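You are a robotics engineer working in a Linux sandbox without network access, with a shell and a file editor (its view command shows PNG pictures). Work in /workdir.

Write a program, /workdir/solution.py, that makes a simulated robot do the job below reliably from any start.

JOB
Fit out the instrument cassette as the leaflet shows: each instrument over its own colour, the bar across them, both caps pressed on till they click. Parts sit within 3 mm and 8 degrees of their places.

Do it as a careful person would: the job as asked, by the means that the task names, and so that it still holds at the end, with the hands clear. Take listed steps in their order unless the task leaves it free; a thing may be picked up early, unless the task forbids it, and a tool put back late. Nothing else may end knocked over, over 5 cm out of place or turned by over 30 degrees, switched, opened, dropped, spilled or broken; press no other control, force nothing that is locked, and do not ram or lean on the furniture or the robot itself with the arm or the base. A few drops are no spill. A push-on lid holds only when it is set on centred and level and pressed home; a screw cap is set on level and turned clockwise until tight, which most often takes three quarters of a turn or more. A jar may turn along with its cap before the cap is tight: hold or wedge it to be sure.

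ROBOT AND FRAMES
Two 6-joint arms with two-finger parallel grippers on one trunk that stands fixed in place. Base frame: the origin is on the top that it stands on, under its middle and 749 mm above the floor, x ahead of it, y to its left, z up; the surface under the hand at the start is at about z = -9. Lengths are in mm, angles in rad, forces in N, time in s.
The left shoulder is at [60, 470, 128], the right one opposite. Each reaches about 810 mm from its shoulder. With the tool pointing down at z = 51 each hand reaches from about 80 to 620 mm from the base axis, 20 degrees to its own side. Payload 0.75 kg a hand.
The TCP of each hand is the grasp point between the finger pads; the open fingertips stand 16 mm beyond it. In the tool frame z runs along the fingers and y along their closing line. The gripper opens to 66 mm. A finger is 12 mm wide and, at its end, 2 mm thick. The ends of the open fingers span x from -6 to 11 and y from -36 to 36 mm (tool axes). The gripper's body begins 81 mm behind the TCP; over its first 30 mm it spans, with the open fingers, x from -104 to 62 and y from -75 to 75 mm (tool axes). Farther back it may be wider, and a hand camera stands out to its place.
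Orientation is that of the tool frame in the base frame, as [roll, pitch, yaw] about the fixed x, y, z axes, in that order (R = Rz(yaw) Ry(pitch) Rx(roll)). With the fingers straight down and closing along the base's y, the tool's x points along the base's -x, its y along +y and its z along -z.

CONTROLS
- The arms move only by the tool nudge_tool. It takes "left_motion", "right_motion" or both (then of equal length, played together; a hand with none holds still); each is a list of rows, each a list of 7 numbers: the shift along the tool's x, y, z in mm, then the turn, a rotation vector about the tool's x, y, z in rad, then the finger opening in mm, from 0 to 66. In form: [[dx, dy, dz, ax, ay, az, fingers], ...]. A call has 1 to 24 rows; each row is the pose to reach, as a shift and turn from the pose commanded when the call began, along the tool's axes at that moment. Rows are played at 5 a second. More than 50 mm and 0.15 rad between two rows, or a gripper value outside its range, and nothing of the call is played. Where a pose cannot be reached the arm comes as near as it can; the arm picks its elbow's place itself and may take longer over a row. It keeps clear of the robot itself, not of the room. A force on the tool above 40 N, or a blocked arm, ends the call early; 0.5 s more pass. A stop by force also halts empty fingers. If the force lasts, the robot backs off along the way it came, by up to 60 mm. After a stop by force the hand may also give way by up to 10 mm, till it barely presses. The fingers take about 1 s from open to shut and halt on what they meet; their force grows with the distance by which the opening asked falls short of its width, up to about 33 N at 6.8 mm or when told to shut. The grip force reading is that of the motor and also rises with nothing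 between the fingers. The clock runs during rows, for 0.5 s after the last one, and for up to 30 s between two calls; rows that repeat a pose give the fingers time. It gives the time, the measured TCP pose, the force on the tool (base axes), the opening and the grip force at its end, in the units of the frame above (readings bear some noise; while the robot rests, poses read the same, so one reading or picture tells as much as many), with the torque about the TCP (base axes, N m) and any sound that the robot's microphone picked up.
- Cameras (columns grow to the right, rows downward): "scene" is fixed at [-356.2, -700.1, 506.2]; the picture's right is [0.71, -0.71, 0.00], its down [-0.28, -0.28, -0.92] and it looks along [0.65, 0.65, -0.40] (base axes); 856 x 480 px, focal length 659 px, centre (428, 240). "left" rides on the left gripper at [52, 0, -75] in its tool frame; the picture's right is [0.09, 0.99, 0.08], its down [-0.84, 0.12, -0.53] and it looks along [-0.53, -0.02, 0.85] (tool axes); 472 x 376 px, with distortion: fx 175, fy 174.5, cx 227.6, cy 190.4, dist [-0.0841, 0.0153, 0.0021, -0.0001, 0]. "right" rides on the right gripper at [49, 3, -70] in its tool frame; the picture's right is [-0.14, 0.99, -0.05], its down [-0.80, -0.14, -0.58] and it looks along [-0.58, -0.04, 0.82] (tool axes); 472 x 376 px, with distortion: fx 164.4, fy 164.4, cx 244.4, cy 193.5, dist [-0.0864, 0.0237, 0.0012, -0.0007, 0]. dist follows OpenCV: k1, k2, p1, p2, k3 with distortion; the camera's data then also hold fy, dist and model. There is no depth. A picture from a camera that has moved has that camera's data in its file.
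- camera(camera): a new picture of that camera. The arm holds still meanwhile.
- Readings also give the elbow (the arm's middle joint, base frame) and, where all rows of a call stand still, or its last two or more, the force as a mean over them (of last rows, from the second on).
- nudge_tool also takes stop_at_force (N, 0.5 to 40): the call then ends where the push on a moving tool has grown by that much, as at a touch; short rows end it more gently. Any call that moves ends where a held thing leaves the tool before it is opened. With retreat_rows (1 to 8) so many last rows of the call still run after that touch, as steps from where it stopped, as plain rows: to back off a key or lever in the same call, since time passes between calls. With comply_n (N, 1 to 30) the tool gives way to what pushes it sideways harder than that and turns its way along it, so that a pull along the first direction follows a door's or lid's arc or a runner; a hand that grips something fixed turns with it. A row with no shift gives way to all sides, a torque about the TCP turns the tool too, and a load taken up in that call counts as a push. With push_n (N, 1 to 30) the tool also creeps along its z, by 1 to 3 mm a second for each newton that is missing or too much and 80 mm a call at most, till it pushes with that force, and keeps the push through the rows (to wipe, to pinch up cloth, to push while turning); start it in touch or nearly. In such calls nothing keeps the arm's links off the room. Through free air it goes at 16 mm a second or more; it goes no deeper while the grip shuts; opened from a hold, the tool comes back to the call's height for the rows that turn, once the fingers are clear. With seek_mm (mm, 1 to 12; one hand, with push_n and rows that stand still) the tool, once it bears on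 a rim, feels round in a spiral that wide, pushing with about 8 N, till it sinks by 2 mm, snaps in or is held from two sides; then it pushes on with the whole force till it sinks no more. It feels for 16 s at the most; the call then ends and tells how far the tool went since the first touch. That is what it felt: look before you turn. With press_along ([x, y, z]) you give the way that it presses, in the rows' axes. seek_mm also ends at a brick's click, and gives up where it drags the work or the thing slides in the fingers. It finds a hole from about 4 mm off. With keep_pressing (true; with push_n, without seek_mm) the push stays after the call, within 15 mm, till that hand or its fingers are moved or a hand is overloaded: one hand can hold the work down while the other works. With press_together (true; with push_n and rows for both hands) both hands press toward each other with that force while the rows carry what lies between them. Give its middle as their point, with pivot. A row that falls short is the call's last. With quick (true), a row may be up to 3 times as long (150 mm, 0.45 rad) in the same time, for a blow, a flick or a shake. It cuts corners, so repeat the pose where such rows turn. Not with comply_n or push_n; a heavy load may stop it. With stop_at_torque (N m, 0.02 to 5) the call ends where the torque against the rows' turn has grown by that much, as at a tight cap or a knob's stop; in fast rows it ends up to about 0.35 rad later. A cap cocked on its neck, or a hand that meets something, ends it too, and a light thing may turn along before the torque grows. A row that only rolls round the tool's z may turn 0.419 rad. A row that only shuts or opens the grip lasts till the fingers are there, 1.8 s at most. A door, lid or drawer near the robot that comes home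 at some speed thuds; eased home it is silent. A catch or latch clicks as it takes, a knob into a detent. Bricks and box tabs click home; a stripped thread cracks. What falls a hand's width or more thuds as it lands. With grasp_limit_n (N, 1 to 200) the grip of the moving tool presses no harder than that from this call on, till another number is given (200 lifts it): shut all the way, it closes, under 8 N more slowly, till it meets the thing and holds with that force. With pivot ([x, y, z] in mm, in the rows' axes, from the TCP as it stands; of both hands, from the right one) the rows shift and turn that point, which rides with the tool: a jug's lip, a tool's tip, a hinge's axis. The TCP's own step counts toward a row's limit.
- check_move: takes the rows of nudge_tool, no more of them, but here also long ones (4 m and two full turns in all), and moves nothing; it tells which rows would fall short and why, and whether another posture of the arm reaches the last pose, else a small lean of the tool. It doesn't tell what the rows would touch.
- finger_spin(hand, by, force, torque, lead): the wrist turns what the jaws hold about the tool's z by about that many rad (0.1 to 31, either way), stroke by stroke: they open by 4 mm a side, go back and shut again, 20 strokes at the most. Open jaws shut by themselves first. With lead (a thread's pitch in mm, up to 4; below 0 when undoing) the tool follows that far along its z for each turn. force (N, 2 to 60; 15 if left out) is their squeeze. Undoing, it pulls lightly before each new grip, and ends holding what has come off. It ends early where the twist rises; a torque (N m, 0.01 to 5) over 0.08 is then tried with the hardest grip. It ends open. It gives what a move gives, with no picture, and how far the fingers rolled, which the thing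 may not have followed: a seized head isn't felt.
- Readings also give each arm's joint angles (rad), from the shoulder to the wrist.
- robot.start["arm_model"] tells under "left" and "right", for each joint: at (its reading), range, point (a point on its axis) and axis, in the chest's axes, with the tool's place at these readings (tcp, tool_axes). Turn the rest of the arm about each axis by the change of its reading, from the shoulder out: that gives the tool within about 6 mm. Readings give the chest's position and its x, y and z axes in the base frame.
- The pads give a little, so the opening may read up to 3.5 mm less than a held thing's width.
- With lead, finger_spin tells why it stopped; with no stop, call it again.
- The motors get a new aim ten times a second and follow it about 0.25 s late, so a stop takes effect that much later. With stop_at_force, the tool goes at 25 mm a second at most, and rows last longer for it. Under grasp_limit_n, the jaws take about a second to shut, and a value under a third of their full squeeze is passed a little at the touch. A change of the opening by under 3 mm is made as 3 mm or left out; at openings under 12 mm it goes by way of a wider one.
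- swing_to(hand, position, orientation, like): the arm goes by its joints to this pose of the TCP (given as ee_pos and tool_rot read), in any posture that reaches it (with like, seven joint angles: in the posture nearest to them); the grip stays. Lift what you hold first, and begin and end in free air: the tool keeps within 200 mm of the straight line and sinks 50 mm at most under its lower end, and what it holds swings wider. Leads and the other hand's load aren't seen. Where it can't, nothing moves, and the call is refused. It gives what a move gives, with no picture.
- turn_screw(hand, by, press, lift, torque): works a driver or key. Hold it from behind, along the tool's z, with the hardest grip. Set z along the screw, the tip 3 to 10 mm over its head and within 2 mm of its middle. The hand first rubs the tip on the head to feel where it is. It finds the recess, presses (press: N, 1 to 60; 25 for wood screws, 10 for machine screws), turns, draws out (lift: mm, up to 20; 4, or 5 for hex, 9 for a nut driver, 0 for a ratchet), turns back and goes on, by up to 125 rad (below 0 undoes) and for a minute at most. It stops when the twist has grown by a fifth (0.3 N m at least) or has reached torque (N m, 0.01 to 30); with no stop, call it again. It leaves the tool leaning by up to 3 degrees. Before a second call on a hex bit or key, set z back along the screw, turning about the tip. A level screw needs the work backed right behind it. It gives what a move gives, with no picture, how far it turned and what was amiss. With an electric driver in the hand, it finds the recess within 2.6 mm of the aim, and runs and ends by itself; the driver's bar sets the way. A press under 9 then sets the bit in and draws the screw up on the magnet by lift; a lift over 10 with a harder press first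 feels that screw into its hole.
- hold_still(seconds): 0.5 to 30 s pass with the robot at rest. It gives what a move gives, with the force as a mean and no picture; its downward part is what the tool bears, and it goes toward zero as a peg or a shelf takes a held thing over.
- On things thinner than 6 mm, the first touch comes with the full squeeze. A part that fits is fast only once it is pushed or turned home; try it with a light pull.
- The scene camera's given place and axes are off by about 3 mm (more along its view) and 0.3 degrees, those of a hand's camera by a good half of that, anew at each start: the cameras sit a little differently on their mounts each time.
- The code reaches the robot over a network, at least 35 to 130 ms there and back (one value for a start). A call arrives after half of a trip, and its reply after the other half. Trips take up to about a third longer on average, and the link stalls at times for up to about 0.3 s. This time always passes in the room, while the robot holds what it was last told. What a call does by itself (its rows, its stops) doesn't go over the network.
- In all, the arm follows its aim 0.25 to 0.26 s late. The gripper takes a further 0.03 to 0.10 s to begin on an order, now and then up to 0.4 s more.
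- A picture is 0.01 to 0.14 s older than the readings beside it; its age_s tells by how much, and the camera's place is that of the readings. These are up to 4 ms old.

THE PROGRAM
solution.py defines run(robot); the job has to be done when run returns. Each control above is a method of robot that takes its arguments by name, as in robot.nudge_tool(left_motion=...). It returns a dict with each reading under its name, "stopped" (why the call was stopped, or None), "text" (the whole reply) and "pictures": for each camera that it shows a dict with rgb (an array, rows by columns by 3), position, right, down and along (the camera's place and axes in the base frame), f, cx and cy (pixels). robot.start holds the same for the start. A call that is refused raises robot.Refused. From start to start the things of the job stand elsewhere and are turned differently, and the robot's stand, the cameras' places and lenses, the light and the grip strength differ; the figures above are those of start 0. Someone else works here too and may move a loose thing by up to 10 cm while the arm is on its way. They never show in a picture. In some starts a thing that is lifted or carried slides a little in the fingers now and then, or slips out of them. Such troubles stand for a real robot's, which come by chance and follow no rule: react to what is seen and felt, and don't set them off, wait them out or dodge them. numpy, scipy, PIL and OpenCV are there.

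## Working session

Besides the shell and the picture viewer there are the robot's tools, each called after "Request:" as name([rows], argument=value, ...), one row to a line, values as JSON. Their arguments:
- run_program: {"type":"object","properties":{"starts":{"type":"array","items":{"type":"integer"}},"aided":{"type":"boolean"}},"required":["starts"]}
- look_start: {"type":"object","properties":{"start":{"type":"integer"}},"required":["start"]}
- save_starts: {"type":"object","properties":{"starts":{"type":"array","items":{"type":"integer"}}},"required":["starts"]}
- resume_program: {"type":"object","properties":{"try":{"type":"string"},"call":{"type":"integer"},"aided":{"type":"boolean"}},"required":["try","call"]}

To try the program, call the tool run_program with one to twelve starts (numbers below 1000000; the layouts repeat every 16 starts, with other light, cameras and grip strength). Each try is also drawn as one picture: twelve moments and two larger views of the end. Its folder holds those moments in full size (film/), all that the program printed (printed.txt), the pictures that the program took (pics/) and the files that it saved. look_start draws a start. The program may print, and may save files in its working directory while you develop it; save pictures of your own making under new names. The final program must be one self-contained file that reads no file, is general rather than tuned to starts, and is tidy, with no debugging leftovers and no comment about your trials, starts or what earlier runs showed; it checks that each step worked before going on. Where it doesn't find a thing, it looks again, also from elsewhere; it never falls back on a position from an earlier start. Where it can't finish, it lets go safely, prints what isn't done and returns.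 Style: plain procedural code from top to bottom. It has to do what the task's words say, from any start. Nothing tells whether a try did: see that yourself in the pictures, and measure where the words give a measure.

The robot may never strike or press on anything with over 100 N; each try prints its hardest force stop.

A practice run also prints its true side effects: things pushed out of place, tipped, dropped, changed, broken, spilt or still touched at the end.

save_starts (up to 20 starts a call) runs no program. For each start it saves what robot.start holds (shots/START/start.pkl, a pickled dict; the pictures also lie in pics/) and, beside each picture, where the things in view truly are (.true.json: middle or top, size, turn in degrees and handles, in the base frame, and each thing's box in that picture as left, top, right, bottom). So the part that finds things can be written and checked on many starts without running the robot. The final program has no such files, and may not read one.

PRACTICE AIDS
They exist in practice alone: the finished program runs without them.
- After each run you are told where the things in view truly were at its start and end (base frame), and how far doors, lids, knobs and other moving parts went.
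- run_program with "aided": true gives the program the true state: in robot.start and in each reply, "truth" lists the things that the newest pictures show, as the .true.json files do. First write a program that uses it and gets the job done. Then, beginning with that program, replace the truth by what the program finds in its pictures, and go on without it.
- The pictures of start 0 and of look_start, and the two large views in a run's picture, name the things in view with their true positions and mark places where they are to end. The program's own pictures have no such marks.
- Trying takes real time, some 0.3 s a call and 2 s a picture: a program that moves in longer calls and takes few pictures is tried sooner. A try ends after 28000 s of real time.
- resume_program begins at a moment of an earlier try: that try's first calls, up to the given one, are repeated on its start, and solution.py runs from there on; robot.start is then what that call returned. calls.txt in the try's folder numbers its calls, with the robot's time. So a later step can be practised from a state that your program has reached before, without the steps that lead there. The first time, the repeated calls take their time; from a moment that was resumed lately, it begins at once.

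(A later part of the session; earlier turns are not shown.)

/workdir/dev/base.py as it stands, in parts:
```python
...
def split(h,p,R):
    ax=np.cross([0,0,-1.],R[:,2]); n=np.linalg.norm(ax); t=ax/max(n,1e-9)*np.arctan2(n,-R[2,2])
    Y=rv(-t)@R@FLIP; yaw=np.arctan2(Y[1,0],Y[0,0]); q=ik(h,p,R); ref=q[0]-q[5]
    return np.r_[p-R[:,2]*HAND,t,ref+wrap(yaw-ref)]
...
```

Request:
run_program(starts=[132,134,135,136,137,138,139,140,141,142,143,144])

```text
start 132: the program ran to its end; ended at 801 s after 632 calls; force stops 0; side effects: none; picture: runs/051_start132/film.png
truly, at the start (base frame, mm): instrument comb middle [472.0, 12.0, 9.0], turned 89.0 degrees; instrument comb middle [133.0, -9.0, 9.0], turned 93.0 degrees; red mirror middle [278.0, 406.0, 18.0], turned -109.0 degrees; orange probe middle [251.0, 329.0, 18.0], turned -109.0 degrees; yellow explorer middle [238.0, 290.0, 18.0], turned 71.0 degrees; green scaler middle [292.0, 444.0, 18.0], turned -109.0 degrees; blue plugger middle [318.0, 520.0, 18.0], turned -109.0 degrees; purple burnisher middle [266.0, 366.0, 18.0], turned -109.0 degrees; black excavator middle [305.0, 482.0, 18.0], turned -109.0 degrees; dappen pot middle [297.0, -167.0, 15.0], turned 92.0 degrees; bur holder middle [524.0, -360.0, 19.0], turned 105.0 degrees; pellet dispenser middle [353.0, -372.0, 15.0], turned -91.0 degrees; hold-down bar middle [362.0, -235.0, 5.0], turned 29.0 degrees; bar cap middle [521.0, 540.0, 6.0], turned 24.0 degrees; bar cap middle [402.0, 309.0, 6.0], turned 106.0 degrees; instrument cassette middle [350.0, 64.0, 22.0], turned -89.0 degrees
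truly, at the end (base frame, mm): instrument comb middle [318.0, 88.0, 13.0], turned -89.0 degrees; instrument comb middle [384.0, 89.0, 13.0], turned 91.0 degrees; red mirror middle [350.0, 167.0, 18.0], turned -89.0 degrees; orange probe middle [350.0, 139.0, 18.0], turned -89.0 degrees; yellow explorer middle [351.0, 114.0, 18.0], turned -89.0 degrees; green scaler middle [350.0, 88.0, 18.0], turned -89.0 degrees; blue plugger middle [351.0, 62.0, 18.0], turned -89.0 degrees; purple burnisher middle [351.0, 36.0, 18.0], turned -89.0 degrees; black excavator middle [352.0, 10.0, 18.0], turned -89.0 degrees; dappen pot middle [409.0, -52.0, 19.0], turned -41.0 degrees; bur holder middle [352.0, -52.0, 23.0], turned -89.0 degrees; pellet dispenser middle [297.0, -53.0, 19.0], turned 91.0 degrees; hold-down bar middle [351.0, 89.0, 30.0], turned 91.0 degrees; bar cap middle [352.0, -15.0, 44.0], turned -135.0 degrees; bar cap middle [349.0, 193.0, 44.0], turned -44.0 degrees; model molar middle [330.0, -472.0, 30.0], turned -89.0 degrees
Trying again: the comb has moved
Trying again: the right arm stopped: stopped in row 8 (right hand): the held thing left the tool; the commanded pose is now the measured one
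The cassette is fitted out.

start 134: the program ran to its end; ended at 690 s after 520 calls; force stops 0; side effects: none; picture: runs/051_start134/film.png
truly, at the start (base frame, mm): instrument comb middle [507.0, -302.0, 9.0], turned 148.0 degrees; instrument comb middle [188.0, -258.0, 9.0], turned -28.0 degrees; red mirror middle [356.0, 332.0, 17.0], turned -98.0 degrees; orange probe middle [372.0, 449.0, 17.0], turned -98.0 degrees; yellow explorer middle [344.0, 255.0, 17.0], turned 82.0 degrees; green scaler middle [367.0, 409.0, 17.0], turned 82.0 degrees; blue plugger middle [377.0, 487.0, 17.0], turned -98.0 degrees; purple burnisher middle [361.0, 371.0, 17.0], turned -98.0 degrees; black excavator middle [350.0, 294.0, 17.0], turned -98.0 degrees; dappen pot middle [140.0, -66.0, 15.0], turned 102.0 degrees; bur holder middle [158.0, 10.0, 18.0], turned -82.0 degrees; pellet dispenser middle [403.0, -168.0, 15.0], turned -82.0 degrees; hold-down bar middle [390.0, -217.0, 5.0], turned 13.0 degrees; bar cap middle [488.0, 446.0, 6.0], turned 149.0 degrees; bar cap middle [455.0, 262.0, 6.0], turned 103.0 degrees; instrument cassette middle [348.0, 72.0, 21.0], turned -92.0 degrees
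truly, at the end (base frame, mm): instrument comb middle [319.0, 97.0, 12.0], turned -91.0 degrees; instrument comb middle [382.0, 95.0, 12.0], turned -91.0 degrees; red mirror middle [354.0, 171.0, 17.0], turned -92.0 degrees; orange probe middle [352.0, 146.0, 17.0], turned -92.0 degrees; yellow explorer middle [351.0, 121.0, 17.0], turned -92.0 degrees; green scaler middle [351.0, 96.0, 17.0], turned -92.0 degrees; blue plugger middle [349.0, 71.0, 17.0], turned -92.0 degrees; purple burnisher middle [350.0, 46.0, 17.0], turned -92.0 degrees; black excavator middle [348.0, 20.0, 17.0], turned -92.0 degrees; dappen pot middle [400.0, -42.0, 18.0], turned -27.0 degrees; bur holder middle [346.0, -40.0, 22.0], turned 89.0 degrees; pellet dispenser middle [293.0, -39.0, 18.0], turned -92.0 degrees; hold-down bar middle [350.0, 97.0, 29.0], turned 88.0 degrees; bar cap middle [347.0, -4.0, 43.0], turned 177.0 degrees; bar cap middle [353.0, 197.0, 43.0], turned 137.0 degrees; model molar middle [309.0, -466.0, 27.0], turned -92.0 degrees
The cassette is fitted out.

start 135: the program ran to its end; ended at 707 s after 539 calls; force stops 0; side effects: none; picture: runs/051_start135/film.png
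truly, at the start (base frame, mm): instrument comb middle [339.0, -92.0, 9.0], turned 3.0 degrees; instrument comb middle [413.0, -164.0, 9.0], turned 2.0 degrees; red mirror middle [261.0, 366.0, 18.0], turned -92.0 degrees; orange probe middle [267.0, 531.0, 18.0], turned -92.0 degrees; yellow explorer middle [263.0, 448.0, 18.0], turned 88.0 degrees; green scaler middle [257.0, 282.0, 18.0], turned 88.0 degrees; blue plugger middle [265.0, 490.0, 18.0], turned -92.0 degrees; purple burnisher middle [258.0, 324.0, 18.0], turned -92.0 degrees; black excavator middle [262.0, 407.0, 18.0], turned -92.0 degrees; dappen pot middle [496.0, -95.0, 15.0], turned -9.0 degrees; bur holder middle [440.0, -265.0, 19.0], turned 157.0 degrees; pellet dispenser middle [231.0, 20.0, 15.0], turned -48.0 degrees; hold-down bar middle [289.0, -197.0, 4.0], turned 1.0 degrees; bar cap middle [428.0, 589.0, 6.0], turned 76.0 degrees; bar cap middle [497.0, 158.0, 6.0], turned 57.0 degrees; instrument cassette middle [379.0, 99.0, 22.0], turned -89.0 degrees
truly, at the end (base frame, mm): instrument comb middle [414.0, 125.0, 13.0], turned 91.0 degrees; instrument comb middle [347.0, 123.0, 13.0], turned -89.0 degrees; red mirror middle [378.0, 204.0, 18.0], turned -89.0 degrees; orange probe middle [378.0, 177.0, 18.0], turned -89.0 degrees; yellow explorer middle [379.0, 151.0, 18.0], turned -89.0 degrees; green scaler middle [380.0, 124.0, 18.0], turned -89.0 degrees; blue plugger middle [380.0, 97.0, 18.0], turned -89.0 degrees; purple burnisher middle [382.0, 70.0, 18.0], turned -89.0 degrees; black excavator middle [382.0, 44.0, 18.0], turned -89.0 degrees; dappen pot middle [441.0, -18.0, 19.0], turned 82.0 degrees; bur holder middle [383.0, -20.0, 23.0], turned -89.0 degrees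; pellet dispenser middle [326.0, -21.0, 19.0], turned 92.0 degrees; hold-down bar middle [380.0, 126.0, 31.0], turned 92.0 degrees; bar cap middle [377.0, 232.0, 45.0], turned 92.0 degrees; bar cap middle [382.0, 18.0, 45.0], turned -45.0 degrees; model molar middle [377.0, -441.0, 29.0], turned -57.0 degrees
The cassette is fitted out.

start 136: the program ran to its end; ended at 760 s after 569 calls; force stops 0; side effects: none; picture: runs/051_start136/film.png
truly, at the start (base frame, mm): instrument comb middle [182.0, -7.0, 2.0], turned -82.0 degrees; instrument comb middle [130.0, -276.0, 2.0], turned -93.0 degrees; red mirror middle [376.0, 466.0, 11.0], turned 87.0 degrees; orange probe middle [367.0, 267.0, 11.0], turned 87.0 degrees; yellow explorer middle [374.0, 426.0, 11.0], turned -93.0 degrees; green scaler middle [371.0, 346.0, 11.0], turned 87.0 degrees; blue plugger middle [369.0, 307.0, 11.0], turned 87.0 degrees; purple burnisher middle [372.0, 386.0, 11.0], turned 87.0 degrees; black excavator middle [364.0, 228.0, 11.0], turned -93.0 degrees; dappen pot middle [472.0, -255.0, 8.0], turned -150.0 degrees; bur holder middle [460.0, -400.0, 12.0], turned -119.0 degrees; pellet dispenser middle [264.0, -264.0, 8.0], turned 66.0 degrees; hold-down bar middle [355.0, -206.0, -2.0], turned -4.0 degrees; bar cap middle [238.0, 168.0, 0.0], turned 29.0 degrees; bar cap middle [597.0, 368.0, 0.0], turned 17.0 degrees; instrument cassette middle [350.0, 38.0, 15.0], turned -90.0 degrees
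truly, at the end (base frame, mm): instrument comb middle [384.0, 62.0, 6.0], turned 90.0 degrees; instrument comb middle [319.0, 63.0, 6.0], turned 90.0 degrees; red mirror middle [353.0, 139.0, 11.0], turned -90.0 degrees; orange probe middle [352.0, 113.0, 11.0], turned -90.0 degrees; yellow explorer middle [351.0, 88.0, 11.0], turned -90.0 degrees; green scaler middle [352.0, 62.0, 11.0], turned -90.0 degrees; blue plugger middle [351.0, 37.0, 11.0], turned -90.0 degrees; purple burnisher middle [351.0, 11.0, 11.0], turned -90.0 degrees; black excavator middle [351.0, -15.0, 11.0], turned -90.0 degrees; dappen pot middle [405.0, -75.0, 12.0], turned -127.0 degrees; bur holder middle [351.0, -75.0, 16.0], turned 90.0 degrees; pellet dispenser middle [296.0, -75.0, 12.0], turned -91.0 degrees; hold-down bar middle [351.0, 63.0, 23.0], turned -90.0 degrees; bar cap middle [351.0, 165.0, 37.0], turned -68.0 degrees; bar cap middle [351.0, -39.0, 37.0], turned 2.0 degrees; model premolar middle [300.0, -465.0, 25.0], turned -107.0 degrees
Trying again: the pot has moved
The cassette is fitted out.

start 137: the program ran to its end; ended at 755 s after 563 calls; force stops 0; side effects: none; picture: runs/051_start137/film.png
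truly, at the start (base frame, mm): instrument comb middle [176.0, 8.0, 8.0], turned -113.0 degrees; instrument comb middle [255.0, -180.0, 8.0], turned -47.0 degrees; red mirror middle [349.0, 271.0, 17.0], turned 99.0 degrees; orange probe middle [317.0, 465.0, 17.0], turned -81.0 degrees; yellow explorer middle [353.0, 234.0, 17.0], turned 99.0 degrees; green scaler middle [329.0, 388.0, 17.0], turned -81.0 degrees; blue plugger middle [335.0, 350.0, 17.0], turned -81.0 degrees; purple burnisher middle [323.0, 427.0, 17.0], turned -81.0 degrees; black excavator middle [343.0, 310.0, 17.0], turned 99.0 degrees; dappen pot middle [230.0, -368.0, 14.0], turned 156.0 degrees; bur holder middle [393.0, -392.0, 18.0], turned -117.0 degrees; pellet dispenser middle [509.0, -291.0, 14.0], turned 42.0 degrees; hold-down bar middle [296.0, -290.0, 4.0], turned -10.0 degrees; bar cap middle [493.0, -30.0, 6.0], turned 19.0 degrees; bar cap middle [523.0, 362.0, 6.0], turned 49.0 degrees; instrument cassette middle [385.0, 12.0, 21.0], turned -96.0 degrees
truly, at the end (base frame, mm): instrument comb middle [421.0, 31.0, 12.0], turned -97.0 degrees; instrument comb middle [358.0, 39.0, 12.0], turned -97.0 degrees; red mirror middle [398.0, 110.0, 17.0], turned -96.0 degrees; orange probe middle [394.0, 85.0, 17.0], turned -97.0 degrees; yellow explorer middle [392.0, 60.0, 17.0], turned -97.0 degrees; green scaler middle [389.0, 35.0, 17.0], turned -97.0 degrees; blue plugger middle [387.0, 10.0, 17.0], turned -97.0 degrees; purple burnisher middle [384.0, -16.0, 17.0], turned -97.0 degrees; black excavator middle [381.0, -41.0, 17.0], turned -97.0 degrees; dappen pot middle [428.0, -108.0, 18.0], turned -66.0 degrees; bur holder middle [374.0, -100.0, 22.0], turned 84.0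 degrees; pellet dispenser middle [320.0, -94.0, 18.0], turned -97.0 degrees; hold-down bar middle [389.0, 36.0, 29.0], turned -97.0 degrees; bar cap middle [377.0, -65.0, 43.0], turned -97.0 degrees; bar cap middle [400.0, 136.0, 43.0], turned -86.0 degrees; instrument rest middle [335.0, 351.0, 10.0], turned -81.0 degrees
Trying again: the comb has moved
The cassette is fitted out.

start 138: the program ran to its end; ended at 704 s after 537 calls; force stops 0; side effects: none; picture: runs/051_start138/film.png
truly, at the start (base frame, mm): instrument comb middle [158.0, 33.0, 5.0], turned -100.0 degrees; instrument comb middle [428.0, -380.0, 5.0], turned -89.0 degrees; red mirror middle [272.0, 324.0, 14.0], turned -118.0 degrees; orange probe middle [253.0, 289.0, 14.0], turned -118.0 degrees; yellow explorer middle [234.0, 253.0, 14.0], turned 62.0 degrees; green scaler middle [347.0, 466.0, 14.0], turned -118.0 degrees; blue plugger middle [310.0, 396.0, 14.0], turned -118.0 degrees; purple burnisher middle [329.0, 431.0, 14.0], turned -118.0 degrees; black excavator middle [291.0, 360.0, 14.0], turned -118.0 degrees; dappen pot middle [505.0, -292.0, 12.0], turned -149.0 degrees; bur holder middle [43.0, -128.0, 15.0], turned 42.0 degrees; pellet dispenser middle [224.0, -365.0, 12.0], turned 105.0 degrees; hold-down bar middle [206.0, -238.0, 1.0], turned -3.0 degrees; bar cap middle [201.0, 502.0, 3.0], turned 55.0 degrees; bar cap middle [394.0, 248.0, 3.0], turned -178.0 degrees; instrument cassette middle [354.0, 31.0, 19.0], turned -94.0 degrees
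truly, at the end (base frame, mm): instrument comb middle [390.0, 53.0, 9.0], turned 86.0 degrees; instrument comb middle [325.0, 58.0, 9.0], turned -94.0 degrees; red mirror middle [362.0, 133.0, 14.0], turned -93.0 degrees; orange probe middle [360.0, 106.0, 14.0], turned -93.0 degrees; yellow explorer middle [359.0, 81.0, 14.0], turned -93.0 degrees; green scaler middle [357.0, 55.0, 14.0], turned -94.0 degrees; blue plugger middle [355.0, 29.0, 14.0], turned -94.0 degrees; purple burnisher middle [353.0, 3.0, 14.0], turned -94.0 degrees; black excavator middle [352.0, -23.0, 14.0], turned -94.0 degrees; dappen pot middle [403.0, -88.0, 15.0], turned 80.0 degrees; bur holder middle [348.0, -85.0, 19.0], turned -94.0 degrees; pellet dispenser middle [293.0, -82.0, 15.0], turned 86.0 degrees; hold-down bar middle [357.0, 56.0, 27.0], turned -94.0 degrees; bar cap middle [350.0, -48.0, 41.0], turned 130.0 degrees; bar cap middle [363.0, 159.0, 41.0], turned 86.0 degrees; instrument rest middle [291.0, 360.0, 7.0], turned -118.0 degrees
The cassette is fitted out.

start 139: the program ran to its end; ended at 778 s after 595 calls; force stops 0; side effects: none; picture: runs/051_start139/film.png
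truly, at the start (base frame, mm): instrument comb middle [295.0, -126.0, 2.0], turned -25.0 degrees; instrument comb middle [374.0, -303.0, 2.0], turned 30.0 degrees; red mirror middle [355.0, 403.0, 11.0], turned -51.0 degrees; orange probe middle [251.0, 529.0, 11.0], turned -51.0 degrees; yellow explorer middle [406.0, 339.0, 11.0], turned -51.0 degrees; green scaler middle [380.0, 370.0, 11.0], turned -51.0 degrees; blue plugger middle [277.0, 498.0, 11.0], turned -51.0 degrees; purple burnisher middle [303.0, 467.0, 11.0], turned -51.0 degrees; black excavator middle [329.0, 434.0, 11.0], turned -51.0 degrees; dappen pot middle [203.0, 109.0, 8.0], turned -57.0 degrees; bur holder middle [622.0, -221.0, 12.0], turned -26.0 degrees; hold-down bar middle [296.0, -191.0, -2.0], turned -7.0 degrees; bar cap middle [567.0, 286.0, 0.0], turned -1.0 degrees; bar cap middle [554.0, 511.0, 0.0], turned 177.0 degrees; model molar middle [387.0, -467.0, 19.0], turned -92.0 degrees; model molar middle [436.0, -469.0, 19.0], turned -92.0 degrees
truly, at the end (base frame, mm): instrument comb middle [418.0, 95.0, 6.0], turned -92.0 degrees; instrument comb middle [352.0, 97.0, 6.0], turned 88.0 degrees; red mirror middle [388.0, 175.0, 11.0], turned -92.0 degrees; orange probe middle [387.0, 148.0, 11.0], turned -92.0 degrees; yellow explorer middle [386.0, 122.0, 11.0], turned -92.0 degrees; green scaler middle [385.0, 96.0, 11.0], turned -92.0 degrees; blue plugger middle [384.0, 69.0, 11.0], turned -92.0 degrees; purple burnisher middle [384.0, 43.0, 11.0], turned -92.0 degrees; black excavator middle [382.0, 17.0, 11.0], turned -92.0 degrees; dappen pot middle [437.0, -48.0, 12.0], turned -89.0 degrees; bur holder middle [380.0, -47.0, 16.0], turned 88.0 degrees; pellet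 dispenser middle [323.0, -44.0, 12.0], turned -93.0 degrees; hold-down bar middle [385.0, 97.0, 24.0], turned -92.0 degrees; bar cap middle [381.0, -9.0, 38.0], turned -2.0 degrees; bar cap middle [388.0, 202.0, 38.0], turned 42.0 degrees; model premolar middle [290.0, -463.0, 20.0], turned -92.0 degrees
Trying again: the comb has moved
The cassette is fitted out.

start 140: the program ran to its end; ended at 800 s after 591 calls; force stops 0; side effects: none; picture: runs/051_start140/film.png
truly, at the start (base frame, mm): instrument comb middle [424.0, -69.0, 8.0], turned 81.0 degrees; instrument comb middle [205.0, -122.0, 8.0], turned 3.0 degrees; red mirror middle [282.0, 354.0, 17.0], turned -101.0 degrees; orange probe middle [311.0, 508.0, 17.0], turned -101.0 degrees; yellow explorer middle [289.0, 392.0, 17.0], turned 79.0 degrees; green scaler middle [297.0, 431.0, 17.0], turned 79.0 degrees; blue plugger middle [275.0, 315.0, 17.0], turned 79.0 degrees; purple burnisher middle [304.0, 469.0, 17.0], turned 79.0 degrees; black excavator middle [267.0, 277.0, 17.0], turned 79.0 degrees; dappen pot middle [220.0, -265.0, 14.0], turned -104.0 degrees; bur holder middle [167.0, -259.0, 18.0], turned -53.0 degrees; pellet dispenser middle [85.0, -329.0, 14.0], turned 74.0 degrees; hold-down bar middle [363.0, -239.0, 4.0], turned -26.0 degrees; bar cap middle [429.0, 246.0, 6.0], turned 146.0 degrees; bar cap middle [564.0, 390.0, 6.0], turned 130.0 degrees; instrument cassette middle [308.0, 79.0, 21.0], turned -91.0 degrees
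truly, at the end (base frame, mm): instrument comb middle [279.0, 105.0, 12.0], turned 88.0 degrees; instrument comb middle [342.0, 103.0, 12.0], turned 88.0 degrees; red mirror middle [313.0, 179.0, 17.0], turned -92.0 degrees; orange probe middle [312.0, 153.0, 17.0], turned -91.0 degrees; yellow explorer middle [312.0, 129.0, 17.0], turned -91.0 degrees; green scaler middle [312.0, 104.0, 17.0], turned -91.0 degrees; blue plugger middle [310.0, 78.0, 17.0], turned -91.0 degrees; purple burnisher middle [309.0, 53.0, 17.0], turned -92.0 degrees; black excavator middle [308.0, 28.0, 17.0], turned -92.0 degrees; dappen pot middle [361.0, -34.0, 18.0], turned 59.0 degrees; bur holder middle [307.0, -33.0, 22.0], turned -92.0 degrees; pellet dispenser middle [252.0, -31.0, 18.0], turned -92.0 degrees; hold-down bar middle [310.0, 105.0, 29.0], turned -92.0 degrees; bar cap middle [313.0, 206.0, 42.0], turned -17.0 degrees; bar cap middle [307.0, 4.0, 42.0], turned 87.0 degrees; model premolar middle [262.0, -384.0, 27.0], turned -147.0 degrees
Trying again: the pot has moved
The cassette is fitted out.

start 141: the program ran to its end; ended at 708 s after 532 calls; force stops 0; side effects: none; picture: runs/051_start141/film.png
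truly, at the start (base frame, mm): instrument comb middle [349.0, -184.0, 4.0], turned -15.0 degrees; instrument comb middle [353.0, -432.0, 4.0], turned -18.0 degrees; red mirror middle [341.0, 346.0, 13.0], turned -125.0 degrees; orange probe middle [431.0, 478.0, 13.0], turned -124.0 degrees; yellow explorer middle [296.0, 280.0, 13.0], turned -124.0 degrees; green scaler middle [386.0, 412.0, 13.0], turned -124.0 degrees; blue plugger middle [318.0, 313.0, 13.0], turned -124.0 degrees; purple burnisher middle [409.0, 445.0, 13.0], turned -124.0 degrees; black excavator middle [363.0, 379.0, 13.0], turned -124.0 degrees; dappen pot middle [108.0, -341.0, 11.0], turned -108.0 degrees; bur holder middle [567.0, -333.0, 14.0], turned -18.0 degrees; pellet dispenser middle [222.0, -69.0, 11.0], turned 11.0 degrees; hold-down bar middle [399.0, -287.0, 0.0], turned -33.0 degrees; bar cap middle [230.0, 91.0, 2.0], turned 115.0 degrees; bar cap middle [552.0, 241.0, 2.0], turned 65.0 degrees; instrument cassette middle [403.0, 17.0, 17.0], turned -99.0 degrees
truly, at the end (base frame, mm): instrument comb middle [378.0, 47.0, 8.0], turned -98.0 degrees; instrument comb middle [442.0, 37.0, 8.0], turned -98.0 degrees; red mirror middle [421.0, 118.0, 13.0], turned -98.0 degrees; orange probe middle [418.0, 92.0, 13.0], turned -98.0 degrees; yellow explorer middle [414.0, 67.0, 13.0], turned -98.0 degrees; green scaler middle [411.0, 41.0, 13.0], turned -98.0 degrees; blue plugger middle [407.0, 17.0, 13.0], turned -98.0 degrees; purple burnisher middle [405.0, -10.0, 13.0], turned -99.0 degrees; black excavator middle [399.0, -35.0, 13.0], turned -98.0 degrees; dappen pot middle [445.0, -104.0, 14.0], turned 82.0 degrees; bur holder middle [389.0, -95.0, 18.0], turned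 82.0 degrees; pellet dispenser middle [334.0, -88.0, 14.0], turned -8.0 degrees; hold-down bar middle [410.0, 43.0, 26.0], turned -98.0 degrees; bar cap middle [424.0, 144.0, 40.0], turned -36.0 degrees; bar cap middle [395.0, -59.0, 40.0], turned -24.0 degrees; instrument rest middle [363.0, 379.0, 6.0], turned -124.0 degrees
The cassette is fitted out.

start 142: the program ran to its end; ended at 788 s after 599 calls; force stops 0; side effects: none; picture: runs/051_start142/film.png
truly, at the start (base frame, mm): instrument comb middle [167.0, -26.0, 9.0], turned 107.0 degrees; instrument comb middle [366.0, -92.0, 9.0], turned 24.0 degrees; red mirror middle [395.0, 436.0, 18.0], turned -84.0 degrees; orange probe middle [379.0, 593.0, 18.0], turned -84.0 degrees; yellow explorer middle [401.0, 357.0, 18.0], turned 96.0 degrees; green scaler middle [398.0, 396.0, 18.0], turned -84.0 degrees; blue plugger middle [387.0, 516.0, 18.0], turned -84.0 degrees; purple burnisher middle [383.0, 554.0, 18.0], turned -84.0 degrees; black excavator middle [391.0, 475.0, 18.0], turned -84.0 degrees; dappen pot middle [505.0, -172.0, 15.0], turned 161.0 degrees; bur holder middle [395.0, -305.0, 19.0], turned -176.0 degrees; pellet dispenser middle [513.0, -262.0, 15.0], turned 112.0 degrees; hold-down bar middle [337.0, -237.0, 5.0], turned -17.0 degrees; bar cap middle [508.0, 180.0, 7.0], turned -2.0 degrees; bar cap middle [579.0, 390.0, 7.0], turned -48.0 degrees; instrument cassette middle [392.0, 109.0, 22.0], turned -92.0 degrees
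truly, at the end (base frame, mm): instrument comb middle [429.0, 133.0, 13.0], turned -92.0 degrees; instrument comb middle [365.0, 135.0, 13.0], turned 88.0 degrees; red mirror middle [402.0, 210.0, 18.0], turned -92.0 degrees; orange probe middle [400.0, 184.0, 18.0], turned -92.0 degrees; yellow explorer middle [398.0, 159.0, 18.0], turned -92.0 degrees; green scaler middle [397.0, 134.0, 18.0], turned -92.0 degrees; blue plugger middle [395.0, 108.0, 18.0], turned -92.0 degrees; purple burnisher middle [396.0, 83.0, 18.0], turned -92.0 degrees; black excavator middle [393.0, 57.0, 18.0], turned -93.0 degrees; dappen pot middle [447.0, -6.0, 19.0], turned -90.0 degrees; bur holder middle [392.0, -4.0, 23.0], turned -92.0 degrees; pellet dispenser middle [337.0, -3.0, 19.0], turned -180.0 degrees; hold-down bar middle [396.0, 134.0, 30.0], turned -92.0 degrees; bar cap middle [393.0, 32.0, 44.0], turned -91.0 degrees; bar cap middle [401.0, 236.0, 44.0], turned 147.0 degrees; model premolar middle [298.0, -426.0, 29.0], turned -92.0 degrees
Trying again: the bar is not where it was
The cassette is fitted out.

start 143: the program ran to its end; ended at 708 s after 556 calls; force stops 0; side effects: none; picture: runs/051_start143/film.png
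truly, at the start (base frame, mm): instrument comb middle [118.0, -96.0, 4.0], turned -3.0 degrees; instrument comb middle [325.0, -134.0, 4.0], turned 3.0 degrees; red mirror middle [270.0, 301.0, 13.0], turned -88.0 degrees; orange probe middle [265.0, 426.0, 13.0], turned -88.0 degrees; yellow explorer middle [262.0, 509.0, 13.0], turned 92.0 degrees; green scaler middle [264.0, 468.0, 13.0], turned 92.0 degrees; blue plugger middle [267.0, 386.0, 13.0], turned -88.0 degrees; purple burnisher middle [268.0, 343.0, 13.0], turned 92.0 degrees; black excavator middle [261.0, 550.0, 13.0], turned -88.0 degrees; dappen pot middle [135.0, 56.0, 11.0], turned 155.0 degrees; bur holder middle [497.0, -224.0, 15.0], turned -153.0 degrees; pellet dispenser middle [549.0, -272.0, 11.0], turned 63.0 degrees; hold-down bar middle [235.0, -211.0, 0.0], turned -6.0 degrees; bar cap middle [375.0, 414.0, 2.0], turned 57.0 degrees; bar cap middle [415.0, 503.0, 2.0], turned -98.0 degrees; model premolar middle [391.0, -487.0, 26.0], turned -84.0 degrees
truly, at the end (base frame, mm): instrument comb middle [337.0, 134.0, 8.0], turned 96.0 degrees; instrument comb middle [270.0, 127.0, 8.0], turned 96.0 degrees; red mirror middle [294.0, 209.0, 13.0], turned -84.0 degrees; orange probe middle [297.0, 182.0, 13.0], turned -84.0 degrees; yellow explorer middle [302.0, 156.0, 13.0], turned -84.0 degrees; green scaler middle [305.0, 130.0, 13.0], turned -84.0 degrees; blue plugger middle [304.0, 103.0, 13.0], turned -85.0 degrees; purple burnisher middle [307.0, 76.0, 13.0], turned -84.0 degrees; black excavator middle [311.0, 50.0, 13.0], turned -84.0 degrees; dappen pot middle [375.0, -7.0, 15.0], turned 17.0 degrees; bur holder middle [318.0, -13.0, 19.0], turned 96.0 degrees; pellet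 dispenser middle [260.0, -19.0, 15.0], turned -174.0 degrees; hold-down bar middle [303.0, 131.0, 26.0], turned -84.0 degrees; bar cap middle [292.0, 237.0, 41.0], turned 50.0 degrees; bar cap middle [313.0, 25.0, 41.0], turned 51.0 degrees; model molar middle [331.0, -434.0, 25.0], turned -84.0 degrees
The cassette is fitted out.

start 144: the program ran to its end; ended at 719 s after 531 calls; force stops 0; side effects: none; picture: runs/051_start144/film.png
truly, at the start (base frame, mm): instrument comb middle [418.0, -399.0, 1.0], turned 33.0 degrees; instrument comb middle [184.0, -121.0, 1.0], turned -99.0 degrees; red mirror middle [300.0, 365.0, 10.0], turned -86.0 degrees; orange probe middle [295.0, 444.0, 10.0], turned -86.0 degrees; yellow explorer middle [313.0, 203.0, 10.0], turned 94.0 degrees; green scaler middle [298.0, 404.0, 10.0], turned -86.0 degrees; blue plugger middle [303.0, 324.0, 10.0], turned -86.0 degrees; purple burnisher middle [309.0, 243.0, 10.0], turned 94.0 degrees; black excavator middle [307.0, 283.0, 10.0], turned -86.0 degrees; dappen pot middle [387.0, -271.0, 8.0], turned 80.0 degrees; bur holder middle [343.0, -212.0, 12.0], turned -45.0 degrees; pellet dispenser middle [420.0, -224.0, 8.0], turned -36.0 degrees; hold-down bar middle [258.0, -298.0, -3.0], turned -6.0 degrees; bar cap middle [559.0, 464.0, -1.0], turned -169.0 degrees; bar cap middle [464.0, 255.0, -1.0], turned 51.0 degrees; instrument cassette middle [374.0, 22.0, 15.0], turned -91.0 degrees
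truly, at the end (base frame, mm): instrument comb middle [346.0, 47.0, 5.0], turned 88.0 degrees; instrument comb middle [411.0, 45.0, 5.0], turned -92.0 degrees; red mirror middle [381.0, 123.0, 10.0], turned -92.0 degrees; orange probe middle [380.0, 96.0, 10.0], turned -92.0 degrees; yellow explorer middle [379.0, 71.0, 10.0], turned -92.0 degrees; green scaler middle [377.0, 46.0, 10.0], turned -92.0 degrees; blue plugger middle [376.0, 20.0, 10.0], turned -92.0 degrees; purple burnisher middle [377.0, -6.0, 10.0], turned -92.0 degrees; black excavator middle [376.0, -32.0, 10.0], turned -92.0 degrees; dappen pot middle [430.0, -97.0, 12.0], turned -85.0 degrees; bur holder middle [374.0, -95.0, 15.0], turned 88.0 degrees; pellet dispenser middle [318.0, -93.0, 12.0], turned 179.0 degrees; hold-down bar middle [378.0, 45.0, 23.0], turned -92.0 degrees; bar cap middle [375.0, -58.0, 37.0], turned 57.0 degrees; bar cap middle [381.0, 149.0, 37.0], turned -48.0 degrees; instrument rest middle [304.0, 323.0, 3.0], turned -86.0 degrees
The cassette is fitted out.
```

```bash
cd /workdir && ls runs/051_start143 runs/051_start143/film; grep -rl "truly" runs/051_start143 | head -3
```

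```text
runs/051_start143:
calls.txt
film
film.png
pics
printed.txt
solution.py

runs/051_start143/film:
00_0s.png
01_26s.png
02_70s.png
03_97s.png
04_127s.png
05_169s.png
06_237s.png
07_294s.png
08_365s.png
09_453s.png
10_627s.png
11_708s.png
runs/051_start143/solution.py
```

View /workdir/runs/051_start132/film.png

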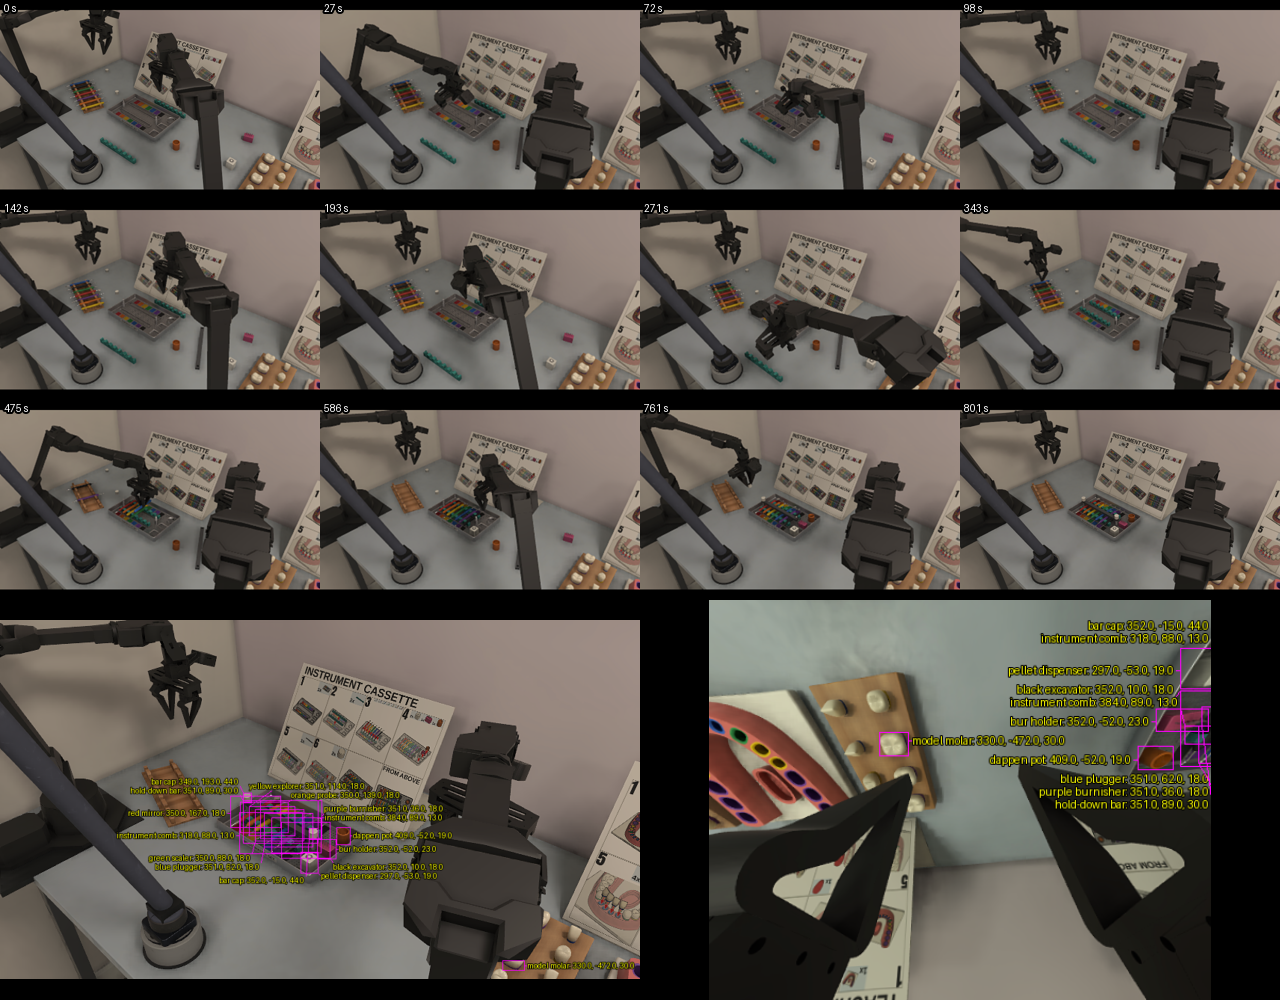

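```bash
cd /workdir/dev && cat > meas.py <<'EOF'
import numpy as np
# comb comb red orange yellow green blue purple black pot holder dispenser bar cap cap
D={132:"318 88 384 89 350 167 350 139 351 114 350 88 351 62 351 36 352 10 409 -52 352 -52 297 -53 351 89 352 -15 349 193",
134:"319 97 382 95 354 171 352 146 351 121 351 96 349 71 350 46 348 20 400 -42 346 -40 293 -39 350 97 347 -4 353 197",
135:"414 125 347 123 378 204 378 177 379 151 380 124 380 97 382 70 382 44 441 -18 383 -20 326 -21 380 126 377 232 382 18",
136:"384 62 319 63 353 139 352 113 351 88 352 62 351 37 351 11 351 -15 405 -75 351 -75 296 -75 351 63 351 165 351 -39",
137:"421 31 358 39 398 110 394 85 392 60 389 35 387 10 384 -16 381 -41 428 -108 374 -100 320 -94 389 36 377 -65 400 136",
138:"390 53 325 58 362 133 360 106 359 81 357 55 355 29 353 3 352 -23 403 -88 348 -85 293 -82 357 56 350 -48 363 159",
139:"418 95 352 97 388 175 387 148 386 122 385 96 384 69 384 43 382 17 437 -48 380 -47 323 -44 385 97 381 -9 388 202",
140:"279 105 342 103 313 179 312 153 312 129 312 104 310 78 309 53 308 28 361 -34 307 -33 252 -31 310 105 313 206 307 4",
141:"378 47 442 37 421 118 418 92 414 67 411 41 407 17 405 -10 399 -35 445 -104 389 -95 334 -88 410 43 424 144 395 -59",
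142:"429 133 365 135 402 210 400 184 398 159 397 134 395 108 396 83 393 57 447 -6 392 -4 337 -3 396 134 393 32 401 236",
143:"337 134 270 127 294 209 297 182 302 156 305 130 304 103 307 76 311 50 375 -7 318 -13 260 -19 303 131 292 237 313 25",
144:"346 47 411 45 381 123 380 96 379 71 377 46 376 20 377 -6 376 -32 430 -97 374 -95 318 -93 378 45 375 -58 381 149"}
N="comb comb red orange yellow green blue purple black pot holder disp bar".split()
for s,t in D.items():
    p=np.array(t.split(),float).reshape(-1,2)@(1,1j)
    a,b=sorted(p[-2:],key=lambda c:-c.imag); u=(b-a)/208
    q=(p[:13]-(a+b)/2)/u-26.8
    want=np.r_[-26.8+32.9j*np.sign(q[:2].imag),-104.8+26*np.arange(7),114.6+55.9j,114.6,114.6-55.8j,-26.8]
    e=(q-want)*abs(u); i=abs(e).argmax()
    print(s,'worst %s %.1f mm'%(N[i],abs(e[i])),np.round(abs(e),1))
EOF
python3 meas.py; cat ../runs/051_start132/printed.txt; grep -c snap ../runs/051_start1*/calls.txt | head -3; grep -n "left the tool" ../runs/051_start132/calls.txt; md5sum ../solution.py
```

```text
132 worst orange 2.0 mm [0.7 0.8 0.6 2.  1.3 1.1 1.  1.  1.1 0.7 0.7 0.3 0.5]
134 worst red 2.0 mm [0.9 0.6 2.  0.9 0.7 1.1 0.5 1.5 1.2 0.3 0.2 1.1 0.5]
135 worst purple 2.0 mm [1.  1.8 1.3 1.5 0.8 1.1 1.3 2.  1.  1.3 0.5 1.  1.1]
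136 worst red 2.1 mm [1.2 0.3 2.1 1.4 0.5 1.4 0.5 1.  1.5 1.1 0.7 0.7 0. ]
137 worst purple 1.8 mm [1.1 1.3 1.2 0.8 0.9 0.7 1.4 1.8 1.6 1.3 1.6 1.4 0.7]
138 worst comb 1.3 mm [0.9 1.3 0.6 1.3 1.  0.7 0.6 0.8 1.  0.8 0.4 0.9 0.7]
139 worst purple 1.5 mm [0.4 1.1 1.1 1.5 1.1 0.7 1.2 1.5 0.4 1.  0.3 1.1 0.7]
140 worst orange 2.5 mm [1.3 1.1 1.9 2.5 1.8 2.2 1.9 1.6 1.3 0.8 1.3 0.4 0. ]
141 worst purple 3.3 mm [0.6 1.  0.9 1.8 1.2 2.1 1.1 3.3 1.4 1.  0.9 1.4 0.7]
142 worst red 2.1 mm [0.4 0.4 2.1 1.4 0.5 0.  1.1 1.  1.1 1.  0.8 0.5 1. ]
143 worst green 2.7 mm [1.  1.2 1.6 2.  2.6 2.7 1.9 2.1 1.6 1.3 1.2 0.3 0.5]
144 worst orange 1.3 mm [0.9 0.5 0.8 1.3 0.5 1.1 1.3 0.6 0.3 0.5 0.2 0.7 0.5]
Trying again: the comb has moved
Trying again: the right arm stopped: stopped in row 8 (right hand): the held thing left the tool; the commanded pose is now the measured one
The cassette is fitted out.
../runs/051_start132/calls.txt:0
../runs/051_start134/calls.txt:0
../runs/051_start135/calls.txt:0
4738f1a97fb55429add463aae242b76e  ../solution.py
```

```bash
cd /workdir/dev && md5sum ../solution.py && cat > meas2.py <<'EOF'
import numpy as np, io, contextlib
with contextlib.redirect_stdout(io.StringIO()):
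    from meas import D
np.set_printoptions(precision=1,suppress=True,linewidth=170)
D2={129:"343 124 275 117 302 200 305 173 306 146 308 120 311 93 314 68 317 40 381 -19 323 -25 266 -30 309 121 298 227 320 14",
145:"342 124 275 118 301 200 304 173 306 147 309 121 311 94 314 68 316 40 381 -17 324 -23 266 -29 308 122 297 228 319 15",
161:"342 125 275 119 301 202 303 175 305 148 309 122 310 95 315 68 315 41 380 -17 322 -21 265 -28 308 123 297 229 318 16",
120:"387 57 323 57 355 133 355 107 355 82 355 57 355 31 356 6 355 -20 410 -81 355 -81 300 -81 355 58 354 159 355 -44",
130:"338 140 276 133 299 211 301 185 305 161 307 137 309 112 312 86 315 62 376 9 322 3 269 -3 307 137 318 38 296 236",
119:"415 123 348 121 379 202 380 174 381 148 381 122 382 95 383 68 382 42 443 -22 385 -22 328 -24 382 123 379 229 384 16",
121:"423 35 360 44 402 115 399 89 395 65 392 40 389 14 385 -10 384 -36 426 -104 373 -96 319 -89 391 40 377 -60 404 140",
122:"393 51 328 55 365 130 363 103 362 78 360 52 359 27 357 1 356 -25 407 -91 351 -87 296 -84 360 53 354 -50 367 157",
123:"419 97 353 100 389 177 387 150 387 124 385 98 385 71 384 45 383 19 437 -48 379 -45 323 -43 386 98 381 -7 389 203",
124:"282 104 346 101 318 178 316 152 315 128 314 102 314 77 313 52 310 26 363 -35 309 -34 254 -32 314 104 317 204 310 2",
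125:"375 46 439 36 419 117 415 90 411 65 407 40 403 15 399 -11 395 -36 440 -105 384 -96 331 -88 407 42 422 143 390 -60",
126:"426 133 361 136 398 211 395 185 394 160 393 134 391 109 390 84 390 58 443 -5 387 -3 333 -2 393 136 389 33 397 237",
128:"343 46 409 44 378 122 377 96 377 70 376 45 374 19 375 -7 375 -33 428 -96 372 -94 318 -93 376 46 378 149 373 -58",
131:"327 86 393 84 364 163 361 136 360 111 360 84 360 58 358 32 356 6 412 -59 355 -57 299 -55 360 86 356 -19 363 191",
133:"404 114 340 116 375 191 373 164 373 140 372 115 371 90 369 64 369 40 422 -22 367 -21 315 -19 372 116 374 216 369 15",
177:"341 126 274 119 300 202 303 175 305 149 307 122 310 96 314 70 315 42 380 -16 322 -21 266 -27 307 123 296 230 318 17"}
def errs(t):
    p=np.array(t.split(),float).reshape(-1,2)@(1,1j)
    p[:2]=sorted(p[:2],key=lambda c:-c.real); p[-2:]=sorted(p[-2:],key=lambda c:-c.imag)
    want=np.r_[-26.8+32.9j,-26.8-32.9j,-104.8+26*np.arange(7),114.6+55.9j,114.6,114.6-55.8j,-26.8,-130.8,77.2]
    g=[0,1,9,10,11,12,13,14]
    o,u=np.linalg.lstsq(np.c_[np.ones(8),want[g]],p[g],rcond=None)[0]
    return ((p-o)/u-want)*abs(u)
if __name__=='__main__':
    E=[]
    for s,t in {**D,**D2}.items():
        e=errs(t); E.append(e); print(s,'along',e[2:9].imag,'across',e[2:9].real,'worst %.1f'%abs(e).max())
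    E=np.array(E); np.set_printoptions(precision=2)
    print('along mean',E[:,2:9].imag.mean(0),'sd',E[:,2:9].imag.std(0)); print('across mean',E[:,2:9].real.mean(0),'sd',E[:,2:9].real.std(0))
EOF
python3 meas2.py
```

```text
4738f1a97fb55429add463aae242b76e  ../solution.py
132 along [ 0.2 -0.1  0.5 -0.8 -0.1 -0.5  0.2] across [-0.2  1.8  0.9  0.9  0.9  0.9  0.9] worst 1.8
134 along [ 1.6  0.3  0.1  0.8 -0.5  1.2 -0. ] across [0.6 0.5 0.4 0.3 0.2 0.1 1. ] worst 1.7
135 along [-0.1 -0.7 -0.3  0.  -0.6  0.7  0.1] across [0.9 1.2 0.6 1.  1.3 1.7 1. ] worst 1.9
136 along [ 1.7  0.7 -0.2  0.9 -0.1  0.   0.1] across [0.1 0.7 0.3 0.9 0.5 1.1 1.7] worst 1.7
137 along [ 0.3 -0.8  0.  -0.1  0.7  0.7  0.5] across [0.6 0.7 0.5 0.5 0.3 1.3 1.3] worst 1.5
138 along [ 0.2 -0.1  0.4  0.1 -0.3 -0.6  0. ] across [0.  1.2 0.4 0.6 0.7 0.9 1.1] worst 1.2
139 along [ 0.6  0.5  0.4  0.2  0.1  1.  -0.1] across [0.4 1.1 0.8 0.5 1.2 0.9 0.6] worst 1.3
140 along [ 0.7  0.4  1.1  1.7  0.5  0.1 -0.2] across [1.3 2.1 0.8 0.6 1.4 1.1 0.9] worst 2.1
141 along [0.2 1.  0.7 1.5 1.  2.9 0.6] across [ 0.7  1.2  0.8  1.3 -0.1  1.2  1.1] worst 3.2
142 along [ 2.5  1.4  0.3  0.2 -0.9  1.  -1.1] across [0.4 0.9 0.5 0.1 0.6 0.1 0.7] worst 2.5
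143 along [-1.1 -0.8  1.5  1.9 -1.8 -1.6 -0.2] across [1.3 1.8 1.6 1.1 1.2 1.8 1.4] worst 2.4
144 along [ 0.4  0.3  0.  -1.2 -1.4  0.4  0.1] across [ 0.3  1.4  0.5 -0.3 -0.2 -0.1  0. ] worst 1.4
129 along [ 1.   1.3 -0.4 -1.  -0.7 -0.2  0. ] across [ 0.8  1.1  1.2  0.5  0.8 -0.8  0.5] worst 1.7
145 along [ 0.9  1.1  0.4  0.6 -0.2  0.1 -0.8] across [1.4 1.8 1.1 0.6 0.9 0.3 1.6] worst 2.1
161 along [ 0.8  0.1 -0.5  0.9 -0.7  1.6 -1. ] across [0.3 0.7 1.  0.6 0.8 1.5 1.6] worst 2.2
120 along [0.4 0.4 0.3 0.3 0.2 1.1 0.1] across [0.7 1.2 0.8 0.4 0.9 0.5 1.1] worst 1.3
130 along [ 0.3 -0.6  0.7 -0.  -0.9 -0.8 -0.5] across [ 0.   1.2  0.7 -0.1  0.2  1.5  0.9] worst 1.7
119 along [-0.7 -0.4 -0.  -0.7 -0.3  0.  -1.6] across [0.3 1.7 1.  0.4 0.7 1.1 0.4] worst 1.7
121 along [0.8 1.3 0.5 0.9 1.4 0.7 3.2] across [-0.3  0.6 -0.3 -0.4  0.6 -0.4  0.3] worst 3.2
122 along [-0.3 -0.5  0.1 -0.3  0.3 -0.   0.6] across [0.8 1.9 1.1 1.2 0.3 0.5 0.6] worst 2.0
123 along [ 0.2 -0.7  0.4 -0.5  0.6  0.6  0.7] across [0.2 0.8 0.4 0.1 0.7 0.4 0. ] worst 1.1
124 along [ 1.6  0.5  0.4  0.3  1.2  1.1 -0.9] across [0.7 1.5 0.3 1.1 0.9 0.7 1.6] worst 1.8
125 along [0.5 0.8 0.7 0.6 0.5 0.6 0.6] across [0.4 2.  1.7 1.4 1.  1.7 1.3] worst 2.2
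126 along [ 1.9 -0.1 -0.1 -0.1 -1.1 -1.1 -0.1] across [0.5 1.1 0.6 1.1 0.7 0.2 0.7] worst 2.0
128 along [ 0.3 -0.1  0.6  0.1 -1.2  0.4  1. ] across [0.8 1.  1.3 0.5 0.8 1.  1.2] worst 1.6
131 along [ 1.6 -0.5 -0.7  0.2  1.  -0.1 -1.3] across [1.3 2.1 0.9 1.6 1.4 1.2 1. ] worst 2.2
133 along [ 1.2 -0.1  0.6  0.3 -0.1 -1.4 -0.7] across [-0.4  1.6  0.5  0.5  0.4  1.4  0.3] worst 1.9
177 along [ 0.9  1.1  0.4 -0.4 -0.1  1.1 -0.8] across [0.8 1.3 0.7 1.  0.5 0.  1.3] worst 1.7
along mean [ 0.67  0.2   0.27  0.23 -0.12  0.33 -0.05] sd [0.78 0.69 0.47 0.75 0.81 0.95 0.9 ]
across mean [0.52 1.3  0.76 0.63 0.71 0.77 0.93] sd [0.47 0.46 0.41 0.49 0.4  0.66 0.47]
```

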